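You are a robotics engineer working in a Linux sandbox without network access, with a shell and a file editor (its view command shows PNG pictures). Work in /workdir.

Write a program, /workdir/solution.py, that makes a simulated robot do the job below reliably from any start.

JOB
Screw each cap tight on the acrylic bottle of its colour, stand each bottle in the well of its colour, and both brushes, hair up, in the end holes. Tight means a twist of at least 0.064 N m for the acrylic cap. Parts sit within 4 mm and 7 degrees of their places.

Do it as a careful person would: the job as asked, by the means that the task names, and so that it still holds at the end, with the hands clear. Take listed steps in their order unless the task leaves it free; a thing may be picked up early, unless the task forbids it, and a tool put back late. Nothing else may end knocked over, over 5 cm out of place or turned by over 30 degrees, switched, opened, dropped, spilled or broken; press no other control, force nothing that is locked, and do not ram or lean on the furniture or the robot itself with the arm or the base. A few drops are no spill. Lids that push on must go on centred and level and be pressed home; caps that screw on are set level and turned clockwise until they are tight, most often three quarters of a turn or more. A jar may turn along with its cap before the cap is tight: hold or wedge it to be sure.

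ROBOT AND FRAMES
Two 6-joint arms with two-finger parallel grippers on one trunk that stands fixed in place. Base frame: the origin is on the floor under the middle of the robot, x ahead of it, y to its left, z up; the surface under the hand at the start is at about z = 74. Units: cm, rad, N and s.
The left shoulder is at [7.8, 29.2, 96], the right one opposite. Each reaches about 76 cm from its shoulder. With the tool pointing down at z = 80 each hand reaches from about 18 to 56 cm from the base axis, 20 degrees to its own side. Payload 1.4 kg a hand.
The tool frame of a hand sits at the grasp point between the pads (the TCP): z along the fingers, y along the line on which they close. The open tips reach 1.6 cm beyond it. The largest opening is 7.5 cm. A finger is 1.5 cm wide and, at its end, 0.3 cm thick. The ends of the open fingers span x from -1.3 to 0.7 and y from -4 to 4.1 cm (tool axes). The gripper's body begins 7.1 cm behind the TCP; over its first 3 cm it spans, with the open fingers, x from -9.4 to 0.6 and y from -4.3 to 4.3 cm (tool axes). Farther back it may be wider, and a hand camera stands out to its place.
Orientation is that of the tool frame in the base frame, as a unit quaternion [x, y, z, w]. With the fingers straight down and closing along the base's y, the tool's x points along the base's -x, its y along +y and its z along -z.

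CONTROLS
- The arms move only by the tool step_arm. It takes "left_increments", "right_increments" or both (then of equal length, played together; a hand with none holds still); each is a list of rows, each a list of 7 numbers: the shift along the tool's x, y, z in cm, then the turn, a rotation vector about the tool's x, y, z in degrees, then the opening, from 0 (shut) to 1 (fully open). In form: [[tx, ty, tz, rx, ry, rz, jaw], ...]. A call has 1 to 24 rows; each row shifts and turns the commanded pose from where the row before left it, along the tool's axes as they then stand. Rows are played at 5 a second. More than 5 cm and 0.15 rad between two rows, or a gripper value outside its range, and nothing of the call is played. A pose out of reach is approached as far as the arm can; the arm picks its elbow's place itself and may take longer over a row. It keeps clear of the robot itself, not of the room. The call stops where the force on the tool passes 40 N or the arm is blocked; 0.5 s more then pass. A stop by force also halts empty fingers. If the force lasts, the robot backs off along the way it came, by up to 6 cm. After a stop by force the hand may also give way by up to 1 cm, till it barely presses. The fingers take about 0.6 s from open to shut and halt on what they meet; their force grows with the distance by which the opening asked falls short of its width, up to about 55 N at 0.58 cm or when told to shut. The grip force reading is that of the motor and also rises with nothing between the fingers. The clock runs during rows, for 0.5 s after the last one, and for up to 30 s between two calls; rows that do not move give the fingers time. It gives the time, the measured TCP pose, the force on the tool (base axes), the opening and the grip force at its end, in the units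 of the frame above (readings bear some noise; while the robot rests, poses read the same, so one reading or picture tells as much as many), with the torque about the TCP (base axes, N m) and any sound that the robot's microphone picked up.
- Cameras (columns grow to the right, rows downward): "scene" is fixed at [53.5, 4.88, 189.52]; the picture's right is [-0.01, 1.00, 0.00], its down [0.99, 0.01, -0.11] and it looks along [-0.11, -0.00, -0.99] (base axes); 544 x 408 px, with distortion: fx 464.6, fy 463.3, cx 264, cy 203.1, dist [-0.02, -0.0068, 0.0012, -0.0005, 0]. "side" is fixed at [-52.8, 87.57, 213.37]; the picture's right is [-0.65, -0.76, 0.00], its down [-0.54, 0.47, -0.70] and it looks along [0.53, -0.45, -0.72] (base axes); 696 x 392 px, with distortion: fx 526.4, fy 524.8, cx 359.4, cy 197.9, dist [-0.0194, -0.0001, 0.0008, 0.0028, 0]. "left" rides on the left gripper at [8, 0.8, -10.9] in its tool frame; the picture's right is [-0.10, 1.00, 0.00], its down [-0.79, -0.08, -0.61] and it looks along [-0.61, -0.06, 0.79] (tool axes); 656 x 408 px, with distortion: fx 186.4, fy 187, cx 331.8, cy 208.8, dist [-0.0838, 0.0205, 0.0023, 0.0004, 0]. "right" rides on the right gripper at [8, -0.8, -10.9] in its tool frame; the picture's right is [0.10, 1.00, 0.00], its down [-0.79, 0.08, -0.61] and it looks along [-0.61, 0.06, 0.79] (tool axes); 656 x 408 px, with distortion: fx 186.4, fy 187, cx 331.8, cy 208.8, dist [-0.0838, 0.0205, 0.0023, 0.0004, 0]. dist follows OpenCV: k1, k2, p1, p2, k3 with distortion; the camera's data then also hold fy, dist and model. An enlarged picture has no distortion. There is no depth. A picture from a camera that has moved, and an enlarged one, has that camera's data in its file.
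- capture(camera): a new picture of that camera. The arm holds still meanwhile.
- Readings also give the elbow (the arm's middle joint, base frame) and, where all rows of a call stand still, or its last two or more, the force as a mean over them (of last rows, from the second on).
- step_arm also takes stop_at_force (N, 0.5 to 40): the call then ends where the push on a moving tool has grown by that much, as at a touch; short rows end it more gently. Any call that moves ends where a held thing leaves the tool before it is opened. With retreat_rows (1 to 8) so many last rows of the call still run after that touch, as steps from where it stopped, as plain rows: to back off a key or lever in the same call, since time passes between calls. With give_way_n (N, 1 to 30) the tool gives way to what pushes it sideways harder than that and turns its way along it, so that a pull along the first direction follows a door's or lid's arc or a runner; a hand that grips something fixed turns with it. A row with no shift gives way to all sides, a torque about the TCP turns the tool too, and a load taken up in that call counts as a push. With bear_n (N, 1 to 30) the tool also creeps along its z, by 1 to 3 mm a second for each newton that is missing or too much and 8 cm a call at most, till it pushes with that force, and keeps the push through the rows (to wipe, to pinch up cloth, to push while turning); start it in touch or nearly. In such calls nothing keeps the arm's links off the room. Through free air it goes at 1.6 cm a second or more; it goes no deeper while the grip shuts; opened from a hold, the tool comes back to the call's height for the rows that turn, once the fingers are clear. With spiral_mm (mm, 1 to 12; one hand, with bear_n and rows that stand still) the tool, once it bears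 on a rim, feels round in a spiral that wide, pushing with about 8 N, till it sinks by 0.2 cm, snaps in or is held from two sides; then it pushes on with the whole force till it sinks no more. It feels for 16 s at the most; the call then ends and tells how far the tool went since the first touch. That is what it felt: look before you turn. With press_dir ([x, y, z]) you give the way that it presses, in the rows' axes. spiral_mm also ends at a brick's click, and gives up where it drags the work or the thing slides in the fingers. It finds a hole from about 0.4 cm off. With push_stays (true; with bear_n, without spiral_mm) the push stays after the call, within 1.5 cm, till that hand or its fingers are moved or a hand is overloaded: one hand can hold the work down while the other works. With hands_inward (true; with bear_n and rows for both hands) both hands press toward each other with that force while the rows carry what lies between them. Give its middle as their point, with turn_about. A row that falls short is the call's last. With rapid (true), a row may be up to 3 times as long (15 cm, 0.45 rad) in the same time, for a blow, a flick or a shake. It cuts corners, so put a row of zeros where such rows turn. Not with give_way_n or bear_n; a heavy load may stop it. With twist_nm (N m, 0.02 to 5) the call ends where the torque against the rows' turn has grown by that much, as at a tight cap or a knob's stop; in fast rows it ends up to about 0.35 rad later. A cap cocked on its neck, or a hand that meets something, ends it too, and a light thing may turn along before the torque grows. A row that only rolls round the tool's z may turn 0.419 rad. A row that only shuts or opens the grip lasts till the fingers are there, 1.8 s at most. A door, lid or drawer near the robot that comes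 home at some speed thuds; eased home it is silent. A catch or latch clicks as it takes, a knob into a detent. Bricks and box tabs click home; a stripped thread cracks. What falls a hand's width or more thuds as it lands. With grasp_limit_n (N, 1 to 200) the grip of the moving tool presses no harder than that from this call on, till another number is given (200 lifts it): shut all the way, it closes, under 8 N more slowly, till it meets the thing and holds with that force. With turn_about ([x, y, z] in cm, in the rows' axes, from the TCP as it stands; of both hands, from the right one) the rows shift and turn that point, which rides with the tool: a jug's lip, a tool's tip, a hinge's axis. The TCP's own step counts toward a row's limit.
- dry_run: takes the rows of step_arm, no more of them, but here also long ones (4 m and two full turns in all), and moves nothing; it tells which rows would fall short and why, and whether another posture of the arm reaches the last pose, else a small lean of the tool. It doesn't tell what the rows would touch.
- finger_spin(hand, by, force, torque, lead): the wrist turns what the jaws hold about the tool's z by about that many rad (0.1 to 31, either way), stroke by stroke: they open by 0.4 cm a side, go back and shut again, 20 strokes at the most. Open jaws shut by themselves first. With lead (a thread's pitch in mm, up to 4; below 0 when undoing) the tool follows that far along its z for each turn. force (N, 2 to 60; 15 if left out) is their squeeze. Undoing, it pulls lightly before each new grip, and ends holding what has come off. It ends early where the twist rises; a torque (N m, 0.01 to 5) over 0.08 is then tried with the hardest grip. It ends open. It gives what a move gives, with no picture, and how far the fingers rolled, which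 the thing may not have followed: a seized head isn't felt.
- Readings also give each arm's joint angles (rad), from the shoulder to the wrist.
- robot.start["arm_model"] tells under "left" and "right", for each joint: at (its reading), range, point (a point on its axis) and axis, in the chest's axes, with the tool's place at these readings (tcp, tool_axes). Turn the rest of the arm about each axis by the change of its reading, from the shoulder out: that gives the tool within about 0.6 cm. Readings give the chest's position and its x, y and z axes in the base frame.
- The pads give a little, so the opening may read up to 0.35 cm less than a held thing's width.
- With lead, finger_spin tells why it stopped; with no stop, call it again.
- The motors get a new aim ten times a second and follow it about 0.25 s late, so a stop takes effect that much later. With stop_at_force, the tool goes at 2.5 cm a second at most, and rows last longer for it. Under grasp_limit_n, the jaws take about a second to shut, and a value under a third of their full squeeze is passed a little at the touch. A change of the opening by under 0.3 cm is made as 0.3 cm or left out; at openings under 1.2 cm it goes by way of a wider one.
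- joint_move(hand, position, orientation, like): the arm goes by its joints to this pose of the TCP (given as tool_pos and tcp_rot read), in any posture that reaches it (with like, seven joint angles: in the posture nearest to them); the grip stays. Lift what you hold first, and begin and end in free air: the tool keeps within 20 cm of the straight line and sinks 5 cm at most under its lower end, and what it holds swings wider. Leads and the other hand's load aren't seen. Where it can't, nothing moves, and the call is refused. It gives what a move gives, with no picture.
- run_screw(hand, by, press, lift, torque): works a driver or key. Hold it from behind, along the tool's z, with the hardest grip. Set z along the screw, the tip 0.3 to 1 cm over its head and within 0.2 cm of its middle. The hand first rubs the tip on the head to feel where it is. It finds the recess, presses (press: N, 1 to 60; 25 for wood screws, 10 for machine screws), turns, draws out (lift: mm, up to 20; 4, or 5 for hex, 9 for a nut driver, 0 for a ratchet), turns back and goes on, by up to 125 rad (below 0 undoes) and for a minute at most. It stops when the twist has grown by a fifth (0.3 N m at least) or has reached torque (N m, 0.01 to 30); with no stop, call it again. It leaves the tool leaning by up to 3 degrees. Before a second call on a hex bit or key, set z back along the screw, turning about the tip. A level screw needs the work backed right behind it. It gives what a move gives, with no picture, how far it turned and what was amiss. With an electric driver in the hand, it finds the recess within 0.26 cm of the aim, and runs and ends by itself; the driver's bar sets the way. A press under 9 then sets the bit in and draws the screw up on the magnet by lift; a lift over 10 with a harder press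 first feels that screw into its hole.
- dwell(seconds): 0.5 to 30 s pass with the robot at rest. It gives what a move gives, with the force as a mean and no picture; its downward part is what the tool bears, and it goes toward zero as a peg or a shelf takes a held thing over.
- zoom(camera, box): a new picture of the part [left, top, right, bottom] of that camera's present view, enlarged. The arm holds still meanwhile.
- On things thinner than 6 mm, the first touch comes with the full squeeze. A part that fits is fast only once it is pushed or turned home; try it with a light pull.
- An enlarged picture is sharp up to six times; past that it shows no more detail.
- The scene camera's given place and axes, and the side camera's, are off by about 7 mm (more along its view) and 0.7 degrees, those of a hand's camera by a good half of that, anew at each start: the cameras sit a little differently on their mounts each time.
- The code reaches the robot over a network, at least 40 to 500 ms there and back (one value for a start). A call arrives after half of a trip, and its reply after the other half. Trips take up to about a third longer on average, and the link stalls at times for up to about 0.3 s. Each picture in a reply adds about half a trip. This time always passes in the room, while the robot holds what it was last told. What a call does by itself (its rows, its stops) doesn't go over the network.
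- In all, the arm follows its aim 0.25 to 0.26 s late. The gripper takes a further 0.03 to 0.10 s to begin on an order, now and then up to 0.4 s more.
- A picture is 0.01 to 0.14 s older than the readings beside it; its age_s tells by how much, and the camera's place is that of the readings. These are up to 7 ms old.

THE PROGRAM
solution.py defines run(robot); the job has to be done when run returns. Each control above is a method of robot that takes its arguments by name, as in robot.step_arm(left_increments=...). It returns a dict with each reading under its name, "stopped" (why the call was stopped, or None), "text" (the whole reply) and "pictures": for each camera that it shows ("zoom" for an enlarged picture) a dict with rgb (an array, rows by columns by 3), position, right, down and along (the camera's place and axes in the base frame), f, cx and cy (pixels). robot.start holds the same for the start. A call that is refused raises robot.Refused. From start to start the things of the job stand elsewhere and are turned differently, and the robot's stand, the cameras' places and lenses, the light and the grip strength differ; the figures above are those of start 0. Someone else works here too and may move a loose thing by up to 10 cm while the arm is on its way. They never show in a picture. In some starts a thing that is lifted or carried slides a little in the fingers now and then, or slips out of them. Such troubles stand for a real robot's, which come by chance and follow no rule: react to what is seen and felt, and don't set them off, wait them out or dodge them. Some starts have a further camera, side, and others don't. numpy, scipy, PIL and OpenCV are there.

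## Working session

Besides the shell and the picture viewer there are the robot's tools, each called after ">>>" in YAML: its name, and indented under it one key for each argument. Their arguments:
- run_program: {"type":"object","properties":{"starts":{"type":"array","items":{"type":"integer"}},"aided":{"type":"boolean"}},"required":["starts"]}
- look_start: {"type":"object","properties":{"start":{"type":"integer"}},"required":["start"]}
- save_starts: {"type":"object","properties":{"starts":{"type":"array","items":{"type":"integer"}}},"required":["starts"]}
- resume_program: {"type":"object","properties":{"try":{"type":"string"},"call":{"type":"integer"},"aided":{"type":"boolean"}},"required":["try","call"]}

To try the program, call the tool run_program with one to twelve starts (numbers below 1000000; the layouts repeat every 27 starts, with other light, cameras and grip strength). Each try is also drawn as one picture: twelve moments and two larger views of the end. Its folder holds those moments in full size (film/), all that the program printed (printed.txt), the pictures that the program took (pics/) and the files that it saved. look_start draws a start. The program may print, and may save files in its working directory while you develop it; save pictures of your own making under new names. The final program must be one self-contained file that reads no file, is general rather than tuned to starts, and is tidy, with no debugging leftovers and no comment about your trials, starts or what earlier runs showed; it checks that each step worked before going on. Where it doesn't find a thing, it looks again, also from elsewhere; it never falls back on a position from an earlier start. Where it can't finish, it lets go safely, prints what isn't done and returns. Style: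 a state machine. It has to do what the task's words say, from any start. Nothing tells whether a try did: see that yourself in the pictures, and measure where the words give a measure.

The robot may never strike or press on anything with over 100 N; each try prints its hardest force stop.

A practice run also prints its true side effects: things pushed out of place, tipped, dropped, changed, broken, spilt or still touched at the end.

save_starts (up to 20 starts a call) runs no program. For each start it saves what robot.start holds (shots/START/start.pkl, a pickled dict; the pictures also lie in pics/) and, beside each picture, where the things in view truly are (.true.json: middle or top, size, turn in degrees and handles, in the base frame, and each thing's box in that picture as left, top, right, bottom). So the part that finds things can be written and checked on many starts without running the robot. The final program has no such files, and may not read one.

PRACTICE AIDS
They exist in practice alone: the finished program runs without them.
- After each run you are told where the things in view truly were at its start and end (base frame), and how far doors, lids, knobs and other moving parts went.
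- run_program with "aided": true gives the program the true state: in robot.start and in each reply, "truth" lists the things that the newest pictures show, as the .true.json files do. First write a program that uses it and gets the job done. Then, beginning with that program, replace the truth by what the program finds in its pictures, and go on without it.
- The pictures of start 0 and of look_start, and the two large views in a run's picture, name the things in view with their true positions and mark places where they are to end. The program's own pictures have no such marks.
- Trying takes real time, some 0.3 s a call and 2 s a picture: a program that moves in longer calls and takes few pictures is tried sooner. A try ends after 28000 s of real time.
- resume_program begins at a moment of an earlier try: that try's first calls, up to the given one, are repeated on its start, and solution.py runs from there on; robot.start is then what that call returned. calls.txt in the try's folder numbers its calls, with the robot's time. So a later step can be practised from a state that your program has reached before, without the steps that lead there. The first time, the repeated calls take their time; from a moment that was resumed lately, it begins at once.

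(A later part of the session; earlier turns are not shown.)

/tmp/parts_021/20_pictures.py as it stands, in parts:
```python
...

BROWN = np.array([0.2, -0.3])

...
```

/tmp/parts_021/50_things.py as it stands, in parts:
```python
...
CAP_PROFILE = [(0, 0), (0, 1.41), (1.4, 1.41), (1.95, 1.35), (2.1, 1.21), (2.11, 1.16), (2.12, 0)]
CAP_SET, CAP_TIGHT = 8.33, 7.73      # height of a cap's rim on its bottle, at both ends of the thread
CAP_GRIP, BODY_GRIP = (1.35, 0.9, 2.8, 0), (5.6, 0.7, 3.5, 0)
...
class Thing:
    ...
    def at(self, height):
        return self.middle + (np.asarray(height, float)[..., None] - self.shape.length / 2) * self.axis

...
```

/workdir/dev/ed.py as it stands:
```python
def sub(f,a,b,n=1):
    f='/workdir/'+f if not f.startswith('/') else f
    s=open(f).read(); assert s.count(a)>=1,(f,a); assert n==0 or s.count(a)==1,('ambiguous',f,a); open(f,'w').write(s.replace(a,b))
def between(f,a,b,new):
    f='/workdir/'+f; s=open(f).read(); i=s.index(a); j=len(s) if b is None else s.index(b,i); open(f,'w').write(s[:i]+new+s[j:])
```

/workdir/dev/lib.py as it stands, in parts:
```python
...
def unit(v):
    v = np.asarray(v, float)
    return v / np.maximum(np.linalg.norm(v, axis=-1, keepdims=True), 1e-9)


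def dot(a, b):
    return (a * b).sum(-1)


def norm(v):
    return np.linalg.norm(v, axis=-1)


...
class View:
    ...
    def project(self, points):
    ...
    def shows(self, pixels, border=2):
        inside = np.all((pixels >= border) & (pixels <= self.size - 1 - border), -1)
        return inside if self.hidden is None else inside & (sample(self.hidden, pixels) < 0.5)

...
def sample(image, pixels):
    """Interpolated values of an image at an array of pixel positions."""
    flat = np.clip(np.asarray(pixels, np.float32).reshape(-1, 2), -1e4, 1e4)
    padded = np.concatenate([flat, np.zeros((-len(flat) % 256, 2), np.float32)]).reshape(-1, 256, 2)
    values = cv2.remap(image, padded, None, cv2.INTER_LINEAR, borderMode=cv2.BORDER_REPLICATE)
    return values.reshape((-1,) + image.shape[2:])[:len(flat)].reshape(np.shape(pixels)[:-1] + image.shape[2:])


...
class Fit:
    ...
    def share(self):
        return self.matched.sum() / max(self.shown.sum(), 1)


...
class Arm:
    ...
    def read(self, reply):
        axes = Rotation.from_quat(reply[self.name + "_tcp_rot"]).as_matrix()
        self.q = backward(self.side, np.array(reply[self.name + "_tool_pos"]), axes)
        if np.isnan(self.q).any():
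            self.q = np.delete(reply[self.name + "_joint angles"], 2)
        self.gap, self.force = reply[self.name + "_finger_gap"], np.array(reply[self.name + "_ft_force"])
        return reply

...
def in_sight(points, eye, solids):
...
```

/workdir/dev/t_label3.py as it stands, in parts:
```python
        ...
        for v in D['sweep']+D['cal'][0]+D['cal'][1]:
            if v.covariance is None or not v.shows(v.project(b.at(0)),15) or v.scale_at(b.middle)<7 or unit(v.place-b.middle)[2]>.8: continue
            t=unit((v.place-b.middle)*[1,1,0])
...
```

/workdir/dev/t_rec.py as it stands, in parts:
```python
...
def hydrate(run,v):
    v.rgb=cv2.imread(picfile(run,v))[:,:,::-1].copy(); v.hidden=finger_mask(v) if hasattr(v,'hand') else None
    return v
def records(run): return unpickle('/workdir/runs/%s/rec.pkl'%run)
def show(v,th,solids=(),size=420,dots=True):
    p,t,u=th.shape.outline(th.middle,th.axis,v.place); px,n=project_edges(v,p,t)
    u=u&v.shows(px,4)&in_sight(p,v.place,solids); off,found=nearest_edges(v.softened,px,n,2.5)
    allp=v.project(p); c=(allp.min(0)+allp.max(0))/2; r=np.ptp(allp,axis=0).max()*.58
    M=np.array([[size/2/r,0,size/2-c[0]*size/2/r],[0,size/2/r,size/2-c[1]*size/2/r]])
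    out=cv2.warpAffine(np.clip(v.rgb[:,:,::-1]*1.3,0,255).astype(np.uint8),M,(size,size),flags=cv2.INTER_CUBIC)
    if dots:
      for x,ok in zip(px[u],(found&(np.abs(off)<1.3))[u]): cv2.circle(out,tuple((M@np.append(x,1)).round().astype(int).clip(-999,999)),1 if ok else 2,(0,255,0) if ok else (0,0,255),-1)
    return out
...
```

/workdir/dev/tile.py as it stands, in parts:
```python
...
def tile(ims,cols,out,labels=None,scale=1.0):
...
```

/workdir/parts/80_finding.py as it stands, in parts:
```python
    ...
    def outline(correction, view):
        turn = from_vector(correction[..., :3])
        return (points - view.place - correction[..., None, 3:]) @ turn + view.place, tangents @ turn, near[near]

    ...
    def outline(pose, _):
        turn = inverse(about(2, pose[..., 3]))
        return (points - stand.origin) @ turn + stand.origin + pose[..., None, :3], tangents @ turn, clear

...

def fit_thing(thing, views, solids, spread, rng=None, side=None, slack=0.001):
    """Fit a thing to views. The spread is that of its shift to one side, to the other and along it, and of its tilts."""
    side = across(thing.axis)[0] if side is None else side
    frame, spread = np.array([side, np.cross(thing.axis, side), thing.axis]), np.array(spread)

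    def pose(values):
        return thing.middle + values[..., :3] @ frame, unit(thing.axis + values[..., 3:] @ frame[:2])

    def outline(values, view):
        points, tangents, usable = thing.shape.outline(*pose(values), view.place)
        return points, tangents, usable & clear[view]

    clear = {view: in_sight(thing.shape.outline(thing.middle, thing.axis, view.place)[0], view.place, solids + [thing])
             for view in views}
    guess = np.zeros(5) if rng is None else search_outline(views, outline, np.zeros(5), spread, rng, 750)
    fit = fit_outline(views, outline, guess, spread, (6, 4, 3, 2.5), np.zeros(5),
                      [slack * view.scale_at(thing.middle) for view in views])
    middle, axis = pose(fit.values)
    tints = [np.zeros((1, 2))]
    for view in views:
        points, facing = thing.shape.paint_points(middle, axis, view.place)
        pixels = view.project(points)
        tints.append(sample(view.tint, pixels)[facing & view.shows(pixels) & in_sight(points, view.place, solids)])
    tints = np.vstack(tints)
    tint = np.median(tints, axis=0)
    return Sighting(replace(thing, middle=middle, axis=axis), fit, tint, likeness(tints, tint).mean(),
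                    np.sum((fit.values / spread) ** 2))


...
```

```bash
cd /workdir && sed -i "s/if v.covariance is None or/if getattr(v,'covariance',None) is None or/" dev/t_label3.py && python3 dev/t_label3.py
```

```text
0 416 norm [23 54 32 24 44 18  9  9  7 14  9 21 33 35 36] max-chan [ 0  0  3 30 52 68 46 19 31 87 54 23]
1 46 norm [ 8 11  8  0  2  5  1  1  1  1  1  2  4  1  0] max-chan [ 1  2  2  7 25  7  0  0  0  0  0  0]
2 143 norm [11 25  5  9 12 11  3  4  3  3  4 11  4 11  5] max-chan [ 0  0  0 10 39 35 30  9 17  3  0  0]
3 329 norm [34 38 15 15 16 29 12 11  4  6  6 17 11 11 16] max-chan [ 0  1  1 21 46 13 26 46 18  7 16 28]
4 276 norm [ 6 81 98 37 35 14  4  1  0  0  0  0  0  0  0] max-chan [  1  18  48 104  71  26   8   0   0   0   0   0]
424 [0.46 0.84 0.9 ] [6.14 6.18 6.22]
```

```bash
cd /workdir && rm -rf /tmp/parts_022 && cp -r parts /tmp/parts_022 && cat dev/ed.py && python3 - <<'E'
import sys; sys.path.insert(0,'dev')
from ed import *
sub('parts/50_things.py','''CAP_SET, CAP_TIGHT =''','''LABEL_HEIGHTS = 0.82, 6.16              # the edges of a bottle's label, which is white on half of its round
CAP_SET, CAP_TIGHT =''')
sub('parts/80_finding.py','''def fit_thing(thing''','''def label_shifts(thing, view):
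    """For a bottle's outline, shifts from its foot to the plainer edge of the label, where that is white."""
    points = thing.shape.outline(thing.middle, thing.axis, view.place)[0]
    height = (points - thing.at(0)) @ thing.axis
    out, (low, high) = unit(points - thing.at(height)), LABEL_HEIGHTS
    label, shoulder = (view.project(thing.at(high + step) + thing.shape.radius * out) for step in (-0.4, 0.4))
    white = (sample(view.softened, label) - sample(view.softened, shoulder)).max(1) > 1.2
    chosen = white & view.shows(label) & (height < 0.35) & (dot(out, unit(view.place - points)) > 0.15)
    return (thing.at(low) + thing.shape.radius * out - points) * chosen[:, None] * (thing.shape.name == "bottle")


def fit_thing(thing''')
sub('parts/80_finding.py','''        return points, tangents, usable & clear[view]

''','''        return points + shifts[view], tangents, usable & clear[view]

    shifts = {view: label_shifts(thing, view) for view in views}
''')
E
dev/build.sh; cat > dev/t_refit2.py <<'E'
import sys; sys.path.insert(0,'/workdir/dev')
from t_rec import *
import collections
out=collections.defaultdict(list)
for run in ['021_start%d'%s for s in (1,2,5,13,21,26)]+['020_start9','020_start5','020_start1']:
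    R=records(run); seen=set()
    for r in R:
        th=r['thing']; v=r['views'][0]
        if th.shape is None or th.shape.name!='bottle' or r['slack']>.01 or r['truth'] is None or (v.call,th.shape) in seen or r['share']<.7: continue
        el=unit(v.place-th.middle)[2]; held=r['side'] is not None
        if el>.85 and not held and v.call%4: continue
        seen.add((v.call,th.shape)); v=hydrate(run,v)
        c=r['out'].at(4.4)-r['truth'][0]
        s=fit_thing(th,[v],r['solids'],r['spread'],np.random.default_rng(0),r['side'])
        t=unit((th.middle-v.place)*[1,1,0]); f=lambda e:np.array([e@t,np.cross(t,e)[2],e[2]])
        e0,e1=f(r['truth'][0]),f(s.thing.at(4.4)-c); n=int((norm(label_shifts(th,v))>0).sum())
        out[('held' if held else 'rest','low' if el<.7 else 'high','label' if n else '-')].append([*e0,*e1,r['share'],s.fit.share()])
        if '-v' in sys.argv and el<.7 and n: print(run,v.call,held,'el %.2f'%el,n,e0,e1,'%.2f %.2f'%(r['share'],s.fit.share()))
for k in sorted(out):
    a=np.array(out[k]); print(k,len(a),'mean',a.mean(0),'sd',a[:,:6].std(0))
E
python3 dev/t_refit2.py -v 2>&1 | tail -50
```

```text
def sub(f,a,b,n=1):
    f='/workdir/'+f if not f.startswith('/') else f
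    s=open(f).read(); assert s.count(a)>=1,(f,a); assert n==0 or s.count(a)==1,('ambiguous',f,a); open(f,'w').write(s.replace(a,b))
def between(f,a,b,new):
    f='/workdir/'+f; s=open(f).read(); i=s.index(a); j=len(s) if b is None else s.index(b,i); open(f,'w').write(s[:i]+new+s[j:])
021_start5 370 False el 0.41 23 [ 0.35 -0.04  0.19] [ 0.33 -0.03  0.2 ] 0.92 0.94
021_start13 332 False el 0.38 8 [ 0.17 -0.01 -0.41] [ 0.3   0.   -0.43] 0.74 0.88
021_start13 339 True el 0.34 15 [-1.71 -0.39 -4.1 ] [-1.7  -0.38 -4.1 ] 0.94 0.88
021_start13 341 True el 0.24 7 [1.82 0.08 1.26] [1.85 0.07 1.26] 0.75 0.68
021_start13 344 True el 0.33 4 [ 0.09 -0.   -0.35] [ 0.06 -0.   -0.32] 0.73 0.75
021_start13 346 True el 0.22 14 [ 0.26 -0.08 -0.26] [ 0.25 -0.08 -0.26] 1.00 0.98
021_start13 348 True el 0.22 17 [ 0.39 -0.08 -0.39] [ 0.42 -0.08 -0.38] 0.90 0.85
021_start13 351 True el 0.21 17 [ 0.38 -0.11 -0.33] [ 0.42 -0.12 -0.32] 0.95 0.92
021_start13 396 False el 0.40 15 [ 0.2  -0.08 -0.4 ] [ 0.27 -0.06 -0.41] 0.81 0.82
021_start13 403 True el 0.33 13 [-0.75 -0.22 -2.23] [-0.73 -0.21 -2.23] 0.97 0.94
021_start13 405 True el 0.13 16 [3.82 0.64 3.83] [3.01 0.62 3.74] 0.77 0.85
021_start13 408 True el 0.13 4 [ 0.63  0.01 -0.59] [ 0.6   0.01 -0.56] 0.76 0.75
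021_start13 410 True el 0.11 16 [ 0.46 -0.08 -0.52] [ 0.55 -0.08 -0.5 ] 0.92 0.72
021_start13 413 True el 0.07 10 [ 0.44 -0.03 -0.5 ] [ 0.46 -0.02 -0.5 ] 0.89 0.79
021_start13 498 False el 0.41 13 [ 0.09 -0.1  -0.36] [ 0.2  -0.1  -0.37] 0.74 0.87
021_start13 500 False el 0.40 15 [ 0.3  -0.08 -0.42] [ 0.28 -0.08 -0.42] 0.85 0.82
021_start13 505 True el 0.33 13 [-0.74 -0.16 -1.92] [-0.74 -0.16 -1.92] 0.97 0.90
021_start13 507 True el 0.20 9 [2.52 0.18 2.08] [1.8  0.15 2.02] 0.75 0.89
020_start9 447 False el 0.58 20 [-0.26  0.03 -0.05] [-0.2   0.04  0.  ] 0.79 0.85
020_start9 457 True el 0.56 11 [-0.01  0.06 -0.09] [-0.03  0.06 -0.08] 0.76 0.74
020_start9 462 False el 0.64 17 [-0.18  0.02  0.13] [-0.14  0.03  0.08] 0.86 0.85
020_start5 139 True el 0.65 17 [-0.03 -0.15 -0.07] [-0.02 -0.15 -0.08] 0.83 0.83
020_start5 141 True el 0.64 17 [ 0.02 -0.03 -0.03] [-0.05 -0.03 -0.05] 0.92 0.79
020_start5 194 False el 0.65 18 [0.12 0.04 0.25] [-0.14  0.08 -0.12] 0.73 0.73
020_start5 194 False el 0.62 18 [ 0.03  0.04 -0.01] [-0.15  0.05 -0.01] 0.85 0.88
020_start5 194 False el 0.62 18 [0.07 0.03 0.1 ] [-0.18  0.05  0.12] 0.77 0.81
020_start5 194 False el 0.63 18 [0.08 0.06 0.24] [0.07 0.06 0.26] 0.84 0.82
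020_start5 291 False el 0.42 10 [ 0.09 -0.14  0.15] [ 0.06 -0.13  0.16] 0.85 0.84
020_start5 303 True el 0.39 10 [-0.12  0.05  0.12] [-0.25  0.03  0.05] 0.72 0.72
020_start5 345 False el 0.60 2 [ 0.09  0.03 -0.12] [ 0.06  0.03 -0.08] 0.87 0.88
020_start5 358 False el 0.60 2 [-0.04  0.14 -0.06] [-0.    0.15 -0.11] 0.85 0.90
020_start5 371 True el 0.20 4 [ 0.12  0.1  -0.1 ] [ 0.13  0.11 -0.11] 0.98 0.96
020_start5 373 True el 0.20 11 [ 0.2  -0.03 -0.09] [ 0.13 -0.04 -0.11] 0.81 0.75
020_start5 378 True el 0.28 10 [ 0.69 -0.09  0.11] [ 0.68 -0.09  0.1 ] 0.83 0.81
020_start5 389 True el 0.25 10 [ 0.96 -0.16  0.13] [ 0.92 -0.16  0.08] 0.77 0.70
020_start5 452 True el 0.05 12 [-0.25  0.09 -0.05] [-0.26  0.09 -0.08] 0.88 0.78
020_start5 454 True el 0.05 17 [-0.12  0.17 -0.12] [-0.14  0.17 -0.12] 0.82 0.76
020_start5 460 False el 0.12 11 [-0.07  0.16 -0.03] [-0.07  0.16 -0.02] 0.85 0.88
020_start1 242 False el 0.62 11 [-0.08  0.11 -0.09] [-0.07  0.11 -0.08] 0.88 0.90
020_start1 248 True el 0.55 14 [ 0.1  -0.03  0.1 ] [ 0.11 -0.02  0.09] 0.78 0.83
020_start1 250 True el 0.56 14 [0.14 0.01 0.37] [0.14 0.01 0.36] 0.93 0.99
020_start1 263 False el 0.63 8 [0.03 0.2  0.23] [-0.01  0.2   0.25] 0.84 0.85
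('held', 'high', '-') 17 mean [0.15 0.04 0.12 0.15 0.05 0.11 0.77 0.75] sd [0.11 0.08 0.11 0.11 0.08 0.1 ]
('held', 'high', 'label') 16 mean [0.08 0.   0.05 0.06 0.01 0.1  0.86 0.81] sd [0.14 0.06 0.08 0.15 0.06 0.19]
('held', 'low', '-') 4 mean [-0.06  0.09  0.   -0.05  0.08 -0.02  0.87  0.89] sd [0.11 0.07 0.12 0.11 0.07 0.13]
('held', 'low', 'label') 45 mean [ 0.46  0.01 -0.01  0.31  0.01 -0.02  0.84  0.81] sd [0.8  0.15 1.04 0.68 0.15 1.03]
('rest', 'high', '-') 36 mean [ 0.11 -0.04  0.02  0.11 -0.05  0.02  0.85  0.86] sd [0.11 0.11 0.15 0.13 0.12 0.16]
('rest', 'high', 'label') 37 mean [ 0.15 -0.07  0.05  0.13 -0.07  0.03  0.86  0.88] sd [0.15 0.12 0.14 0.12 0.13 0.15]
('rest', 'low', '-') 2 mean [ 0.56  0.   -0.32  0.82  0.02 -0.24  0.75  0.7 ] sd [0.24 0.02 0.08 0.   0.   0.02]
('rest', 'low', 'label') 22 mean [ 0.1   0.01 -0.05  0.02  0.01 -0.05  0.82  0.86] sd [0.2  0.09 0.21 0.16 0.1  0.21]
```

```bash
cd /workdir && python3 - <<'E'
import re
s=open('dev/t_rec.py').read()
s=s.replace("p,t,u=th.shape.outline(th.middle,th.axis,v.place); px,n","p,t,u=th.shape.outline(th.middle,th.axis,v.place); u=u&in_sight(p,v.place,[th]); p=p+label_shifts(th,v); px,n")
open('dev/t_rec.py','w').write(s)
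E
python3 - <<'E'
import sys; sys.path.insert(0,'/workdir/dev')
from t_rec import *
ims=[];labs=[]
for run,c in [('021_start5',321),('021_start5',330),('020_start5',141),('020_start5',452),('021_start13',410),('020_start5',194),('021_start13',332),('020_start1',248)]:
    r=[r for r in records(run) if r['views'][0].call==c and r['slack']<.01 and r['thing'].shape.name=='bottle'][-1]; v=hydrate(run,r['views'][0])
    s=fit_thing(r['thing'],[v],r['solids'],r['spread'],np.random.default_rng(0),r['side'])
    ims.append(show(v,s.thing,r['solids'],size=400)); labs.append('%s %d %.2f'%(run[9:],c,s.fit.share()))
    print(run,c,s.thing.at(4.4)-r['out'].at(4.4)+r['truth'][0],r['truth'][0])
tile(ims,4,'view/a.png',labs)
E
```

```text
021_start5 321 [-0.12 -0.07 -0.1 ] [ 0.25 -0.06 -0.16]
021_start5 330 [ 0.11 -0.02  0.07] [ 0.32 -0.33  0.14]
020_start5 141 [-0.08 -0.   -0.04] [ 0.07 -0.05 -0.01]
020_start5 452 [-0.01  0.2  -0.08] [-0.01  0.2  -0.06]
021_start13 410 [ 0.45 -0.11 -0.49] [ 0.42 -0.1  -0.49]
020_start5 194 [ 0.62 -0.21  0.25] [0.13 0.02 0.29]
021_start13 332 [ 0.3  -0.02 -0.43] [ 0.17 -0.02 -0.41]
020_start1 248 [ 0.1  -0.11  0.07] [ 0.09 -0.12  0.07]
```

View /workdir/view/a.png

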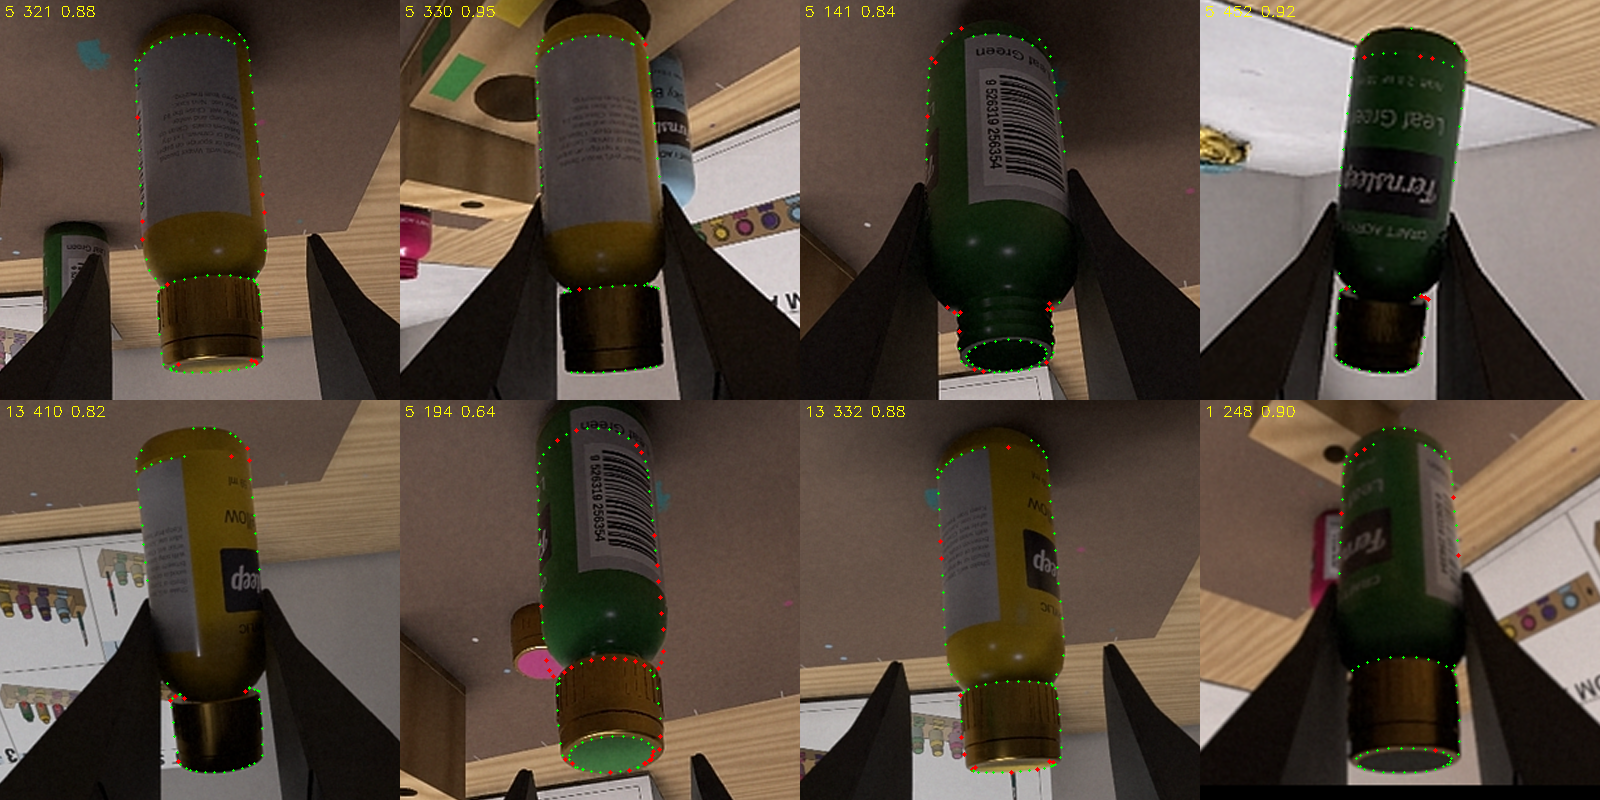

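```bash
cd /workdir && python3 - <<'E'
import sys; sys.path.insert(0,'dev')
from ed import *
between('parts/80_finding.py','def label_shifts','def fit_thing(','''def label_shifts(thing, view):
    """For a bottle's outline, shifts from its foot to the plainer edge of the label, where that is white."""
    points = thing.shape.outline(thing.middle, thing.axis, view.place)[0]
    height = (points - thing.at(0)) @ thing.axis
    out, (low, high) = unit(points - thing.at(height)), LABEL_HEIGHTS
    pixels = view.project(thing.at([[high - 0.4], [high + 0.4]]) + thing.shape.radius * out)
    (label, shoulder), (bright, dark) = sample(view.tint, pixels), sample(view.softened, pixels)
    white = (norm(label - WHITE) < 0.22) & (norm(label - shoulder) > 0.15) & ((bright - dark).max(1) > 1.0)
    chosen = white & view.shows(pixels[0]) & (height < 0.35) & (dot(out, unit(view.place - points)) > 0.15)
    return (thing.at(low) + thing.shape.radius * out - points) * chosen[:, None] * (thing.shape.name == "bottle")


''')
sub('parts/20_pictures.py','BROWN = np.array([0.2, -0.3])','BROWN = np.array([0.2, -0.3])          # the chroma of the board\nWHITE = np.array([-0.1, 0.2])           # the tint of white paper on it')
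E
dev/build.sh; python3 dev/t_refit2.py | tail -9; python3 - <<'E'
import sys; sys.path.insert(0,'/workdir/dev')
from t_rec import *
ims=[];labs=[]
for run,c in [('021_start5',321),('021_start5',330),('020_start5',141),('020_start5',452),('021_start13',410),('020_start9',457),('021_start13',332),('020_start1',248)]:
    r=[r for r in records(run) if r['views'][0].call==c and r['slack']<.01 and r['thing'].shape.name=='bottle'][-1]; v=hydrate(run,r['views'][0])
    s=fit_thing(r['thing'],[v],r['solids'],r['spread'],np.random.default_rng(0),r['side'])
    ims.append(show(v,s.thing,r['solids'],size=300)); labs.append('%s %d %.2f'%(run[9:],c,s.fit.share()))
    print(run,c,s.thing.at(4.4)-r['out'].at(4.4)+r['truth'][0],r['truth'][0])
tile(ims,4,'view/a.png',labs)
E
```

```text
('held', 'high', '-') 18 mean [0.14 0.03 0.11 0.15 0.04 0.1  0.79 0.76] sd [0.11 0.08 0.11 0.12 0.08 0.1 ]
('held', 'high', 'label') 15 mean [0.08 0.01 0.06 0.06 0.01 0.06 0.85 0.84] sd [0.14 0.06 0.08 0.16 0.06 0.09]
('held', 'low', '-') 10 mean [0.45 0.07 0.25 0.46 0.07 0.24 0.81 0.81] sd [0.91 0.07 0.76 0.9  0.07 0.77]
('held', 'low', 'label') 39 mean [ 0.41 -0.   -0.07  0.27  0.   -0.08  0.85  0.84] sd [0.74 0.16 1.04 0.66 0.16 1.03]
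('rest', 'high', '-') 37 mean [ 0.12 -0.05  0.03  0.11 -0.06  0.03  0.85  0.86] sd [0.12 0.11 0.15 0.13 0.11 0.16]
('rest', 'high', 'label') 36 mean [ 0.14 -0.06  0.05  0.11 -0.06  0.04  0.86  0.88] sd [0.14 0.13 0.14 0.12 0.13 0.15]
('rest', 'low', '-') 6 mean [ 0.31 -0.   -0.19  0.43  0.01 -0.17  0.78  0.78] sd [0.28 0.08 0.2  0.33 0.08 0.17]
('rest', 'low', 'label') 18 mean [ 0.08  0.01 -0.03  0.    0.01 -0.04  0.83  0.86] sd [0.2  0.09 0.21 0.17 0.1  0.2 ]
021_start5 321 [-0.12 -0.07 -0.1 ] [ 0.25 -0.06 -0.16]
021_start5 330 [ 0.11 -0.02  0.07] [ 0.32 -0.33  0.14]
020_start5 141 [-0.08 -0.01 -0.04] [ 0.07 -0.05 -0.01]
020_start5 452 [-0.01  0.2  -0.07] [-0.01  0.2  -0.06]
021_start13 410 [ 0.43 -0.1  -0.48] [ 0.42 -0.1  -0.49]
020_start9 457 [ 0.01  0.58 -0.69] [-0.09 -0.14  0.01]
021_start13 332 [ 0.28 -0.02 -0.43] [ 0.17 -0.02 -0.41]
020_start1 248 [ 0.09 -0.11  0.07] [ 0.09 -0.12  0.07]
```

View /workdir/view/a.png

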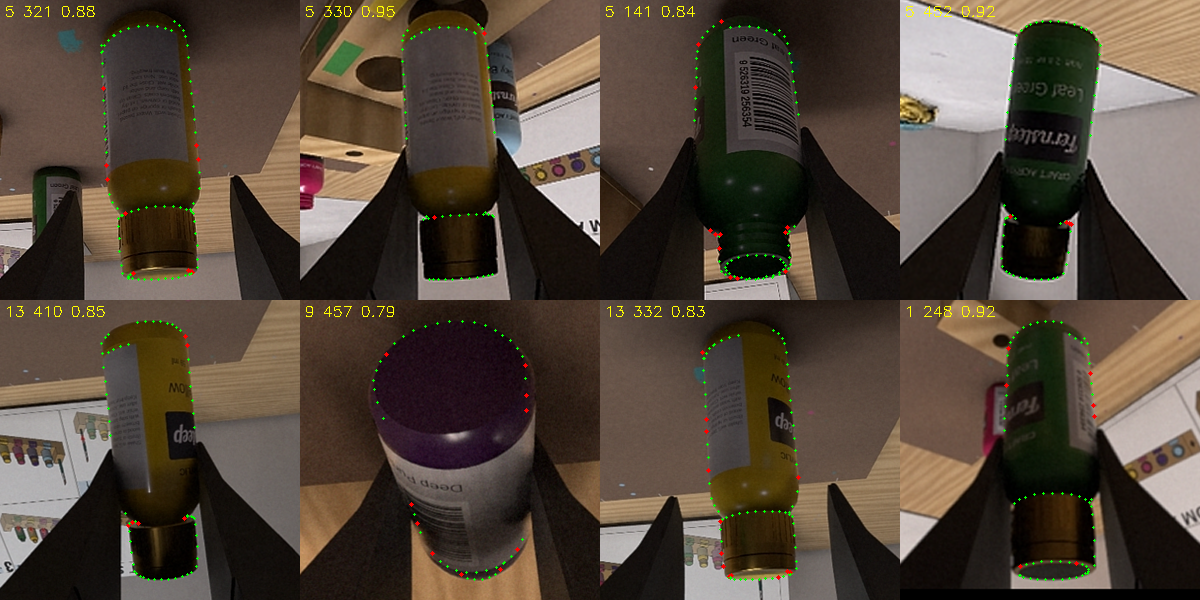

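```bash
cd /workdir && for r in 021_start1 021_start2 021_start5 021_start13 021_start21 021_start26; do echo == $r; awk '/^PICK/{b=($0~/ONTO/)} /^(SURVEY|CHOOSE|RECOVER)/{b=0} b&&/^PICK/{print substr($0,1,95)} b&&/fit.*cap.*sp 0.10/{c=substr($0,index($0,"err"))} b&&/fit.*bottle L8.82 sp 0.25/{d=substr($0,index($0,"err"))} b&&/down push 6/{print "  cap",c,"| bottle",d,"|",substr($0,20)} b&&/hangs|!!!/{print substr($0,1,70)}' runs/$r/log.txt | cut -c1-190; done
```

```text
== 021_start1
PICK call 123 t 255 cpu 20 the cap of well 2 left cost 2.10 lean 5 held 5 from [ 34.61 -13.85  
  cap err [-0.03 -0.04 -0.1 ] tilt 0.3/0 | bottle err [-0.15  0.04 -0.02] tilt 1.1/0 | off [-0.09 -0.01  0.2 ] F [-4.  -0.9 12.2]
    hangs True ([35.3, 37.7, 79.0], 142.0, 0)
  !!! Trouble('the bottle of well 2 is not to be seen where it should 
== 021_start2
PICK call 85 t 163 cpu 17 the cap of well 2 left cost 3.59 lean 0 held 0 from [ 32.55 -17.51  7
  cap err [ 0.01 -0.05 -0.01] tilt 0.1/0 | bottle err [ 0.01 -0.03  0.05] tilt 1.1/0 | off [-0.23  0.03 -0.11] F [ 0.4 -0.7  9.7]
    hangs False ([33.7, 27.5, 79.0], 139.0, 0)
    hangs False ([33.7, 27.5, 79.0], 139.0, 0)
  cap err [ 0.13  0.03 -0.16] tilt 1.4/8 | bottle err [0.13 0.11 0.06] tilt 1.1/0 | off [-0.35  0.03  0.07] F [-1.6  0.5  8.7]
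    hangs True ([34.1, 27.5, 79.9], 138.0, 1)
== 021_start5
PICK call 120 t 233 cpu 20 the cap of well 2 left cost 1.68 lean 0 held 0 from [34.57  7.06 75.
  cap err [ 0.07 -0.11  0.01] tilt 0.2/0 | bottle err [ 0.22 -0.15  0.08] tilt 1.1/0 | off [0.02 0.01 0.03] F [-6.1  0.7  8.4]
    hangs True ([43.7, 25.0, 79.9], 130.0, 1)
== 021_start13
PICK call 198 t 435 cpu 26 the cap of well 2 left cost 1.80 lean 10 held -10 from [39.58 12.59 
  cap err [-0.01 -0.07  0.07] tilt 0.4/1 | bottle err [ 0.09 -0.04  0.07] tilt 0.5/0 | off [ 0.14 -0.   -0.11] F [-0.3  0.7  7.5]
    hangs True ([46.4, 27.8, 80.0], -151.0, 1)
== 021_start21
PICK call 84 t 166 cpu 15 the cap of well 2 left cost 1.84 lean 0 held 0 from [ 19.15 -14.68  7
  cap err [ 0.12 -0.2  -0.02] tilt 1.5/1 | bottle err [ 0.1  -0.24  0.1 ] tilt 0.4/0 | off [-0.07 -0.11  0.1 ] F [ 6.3  0.6 12. ]
    hangs True ([50.0, 30.0, 79.0], 16.0, 0)
  !!! Trouble('the bottle of well 2 is not to be seen where it should 
== 021_start26
PICK call 106 t 216 cpu 19 the cap of well 2 right cost 1.94 lean 0 held 0 from [ 24.17 -22.91 
  cap err [ 0.13  0.03 -0.04] tilt 0.1/0 | bottle err [0.08 0.04 0.03] tilt 0.3/0 | off [-0.1  -0.05 -0.13] F [-2.1 -0.3  1.9]
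    hangs True ([27.1, -17.0, 80.3], 77.0, 0)
```

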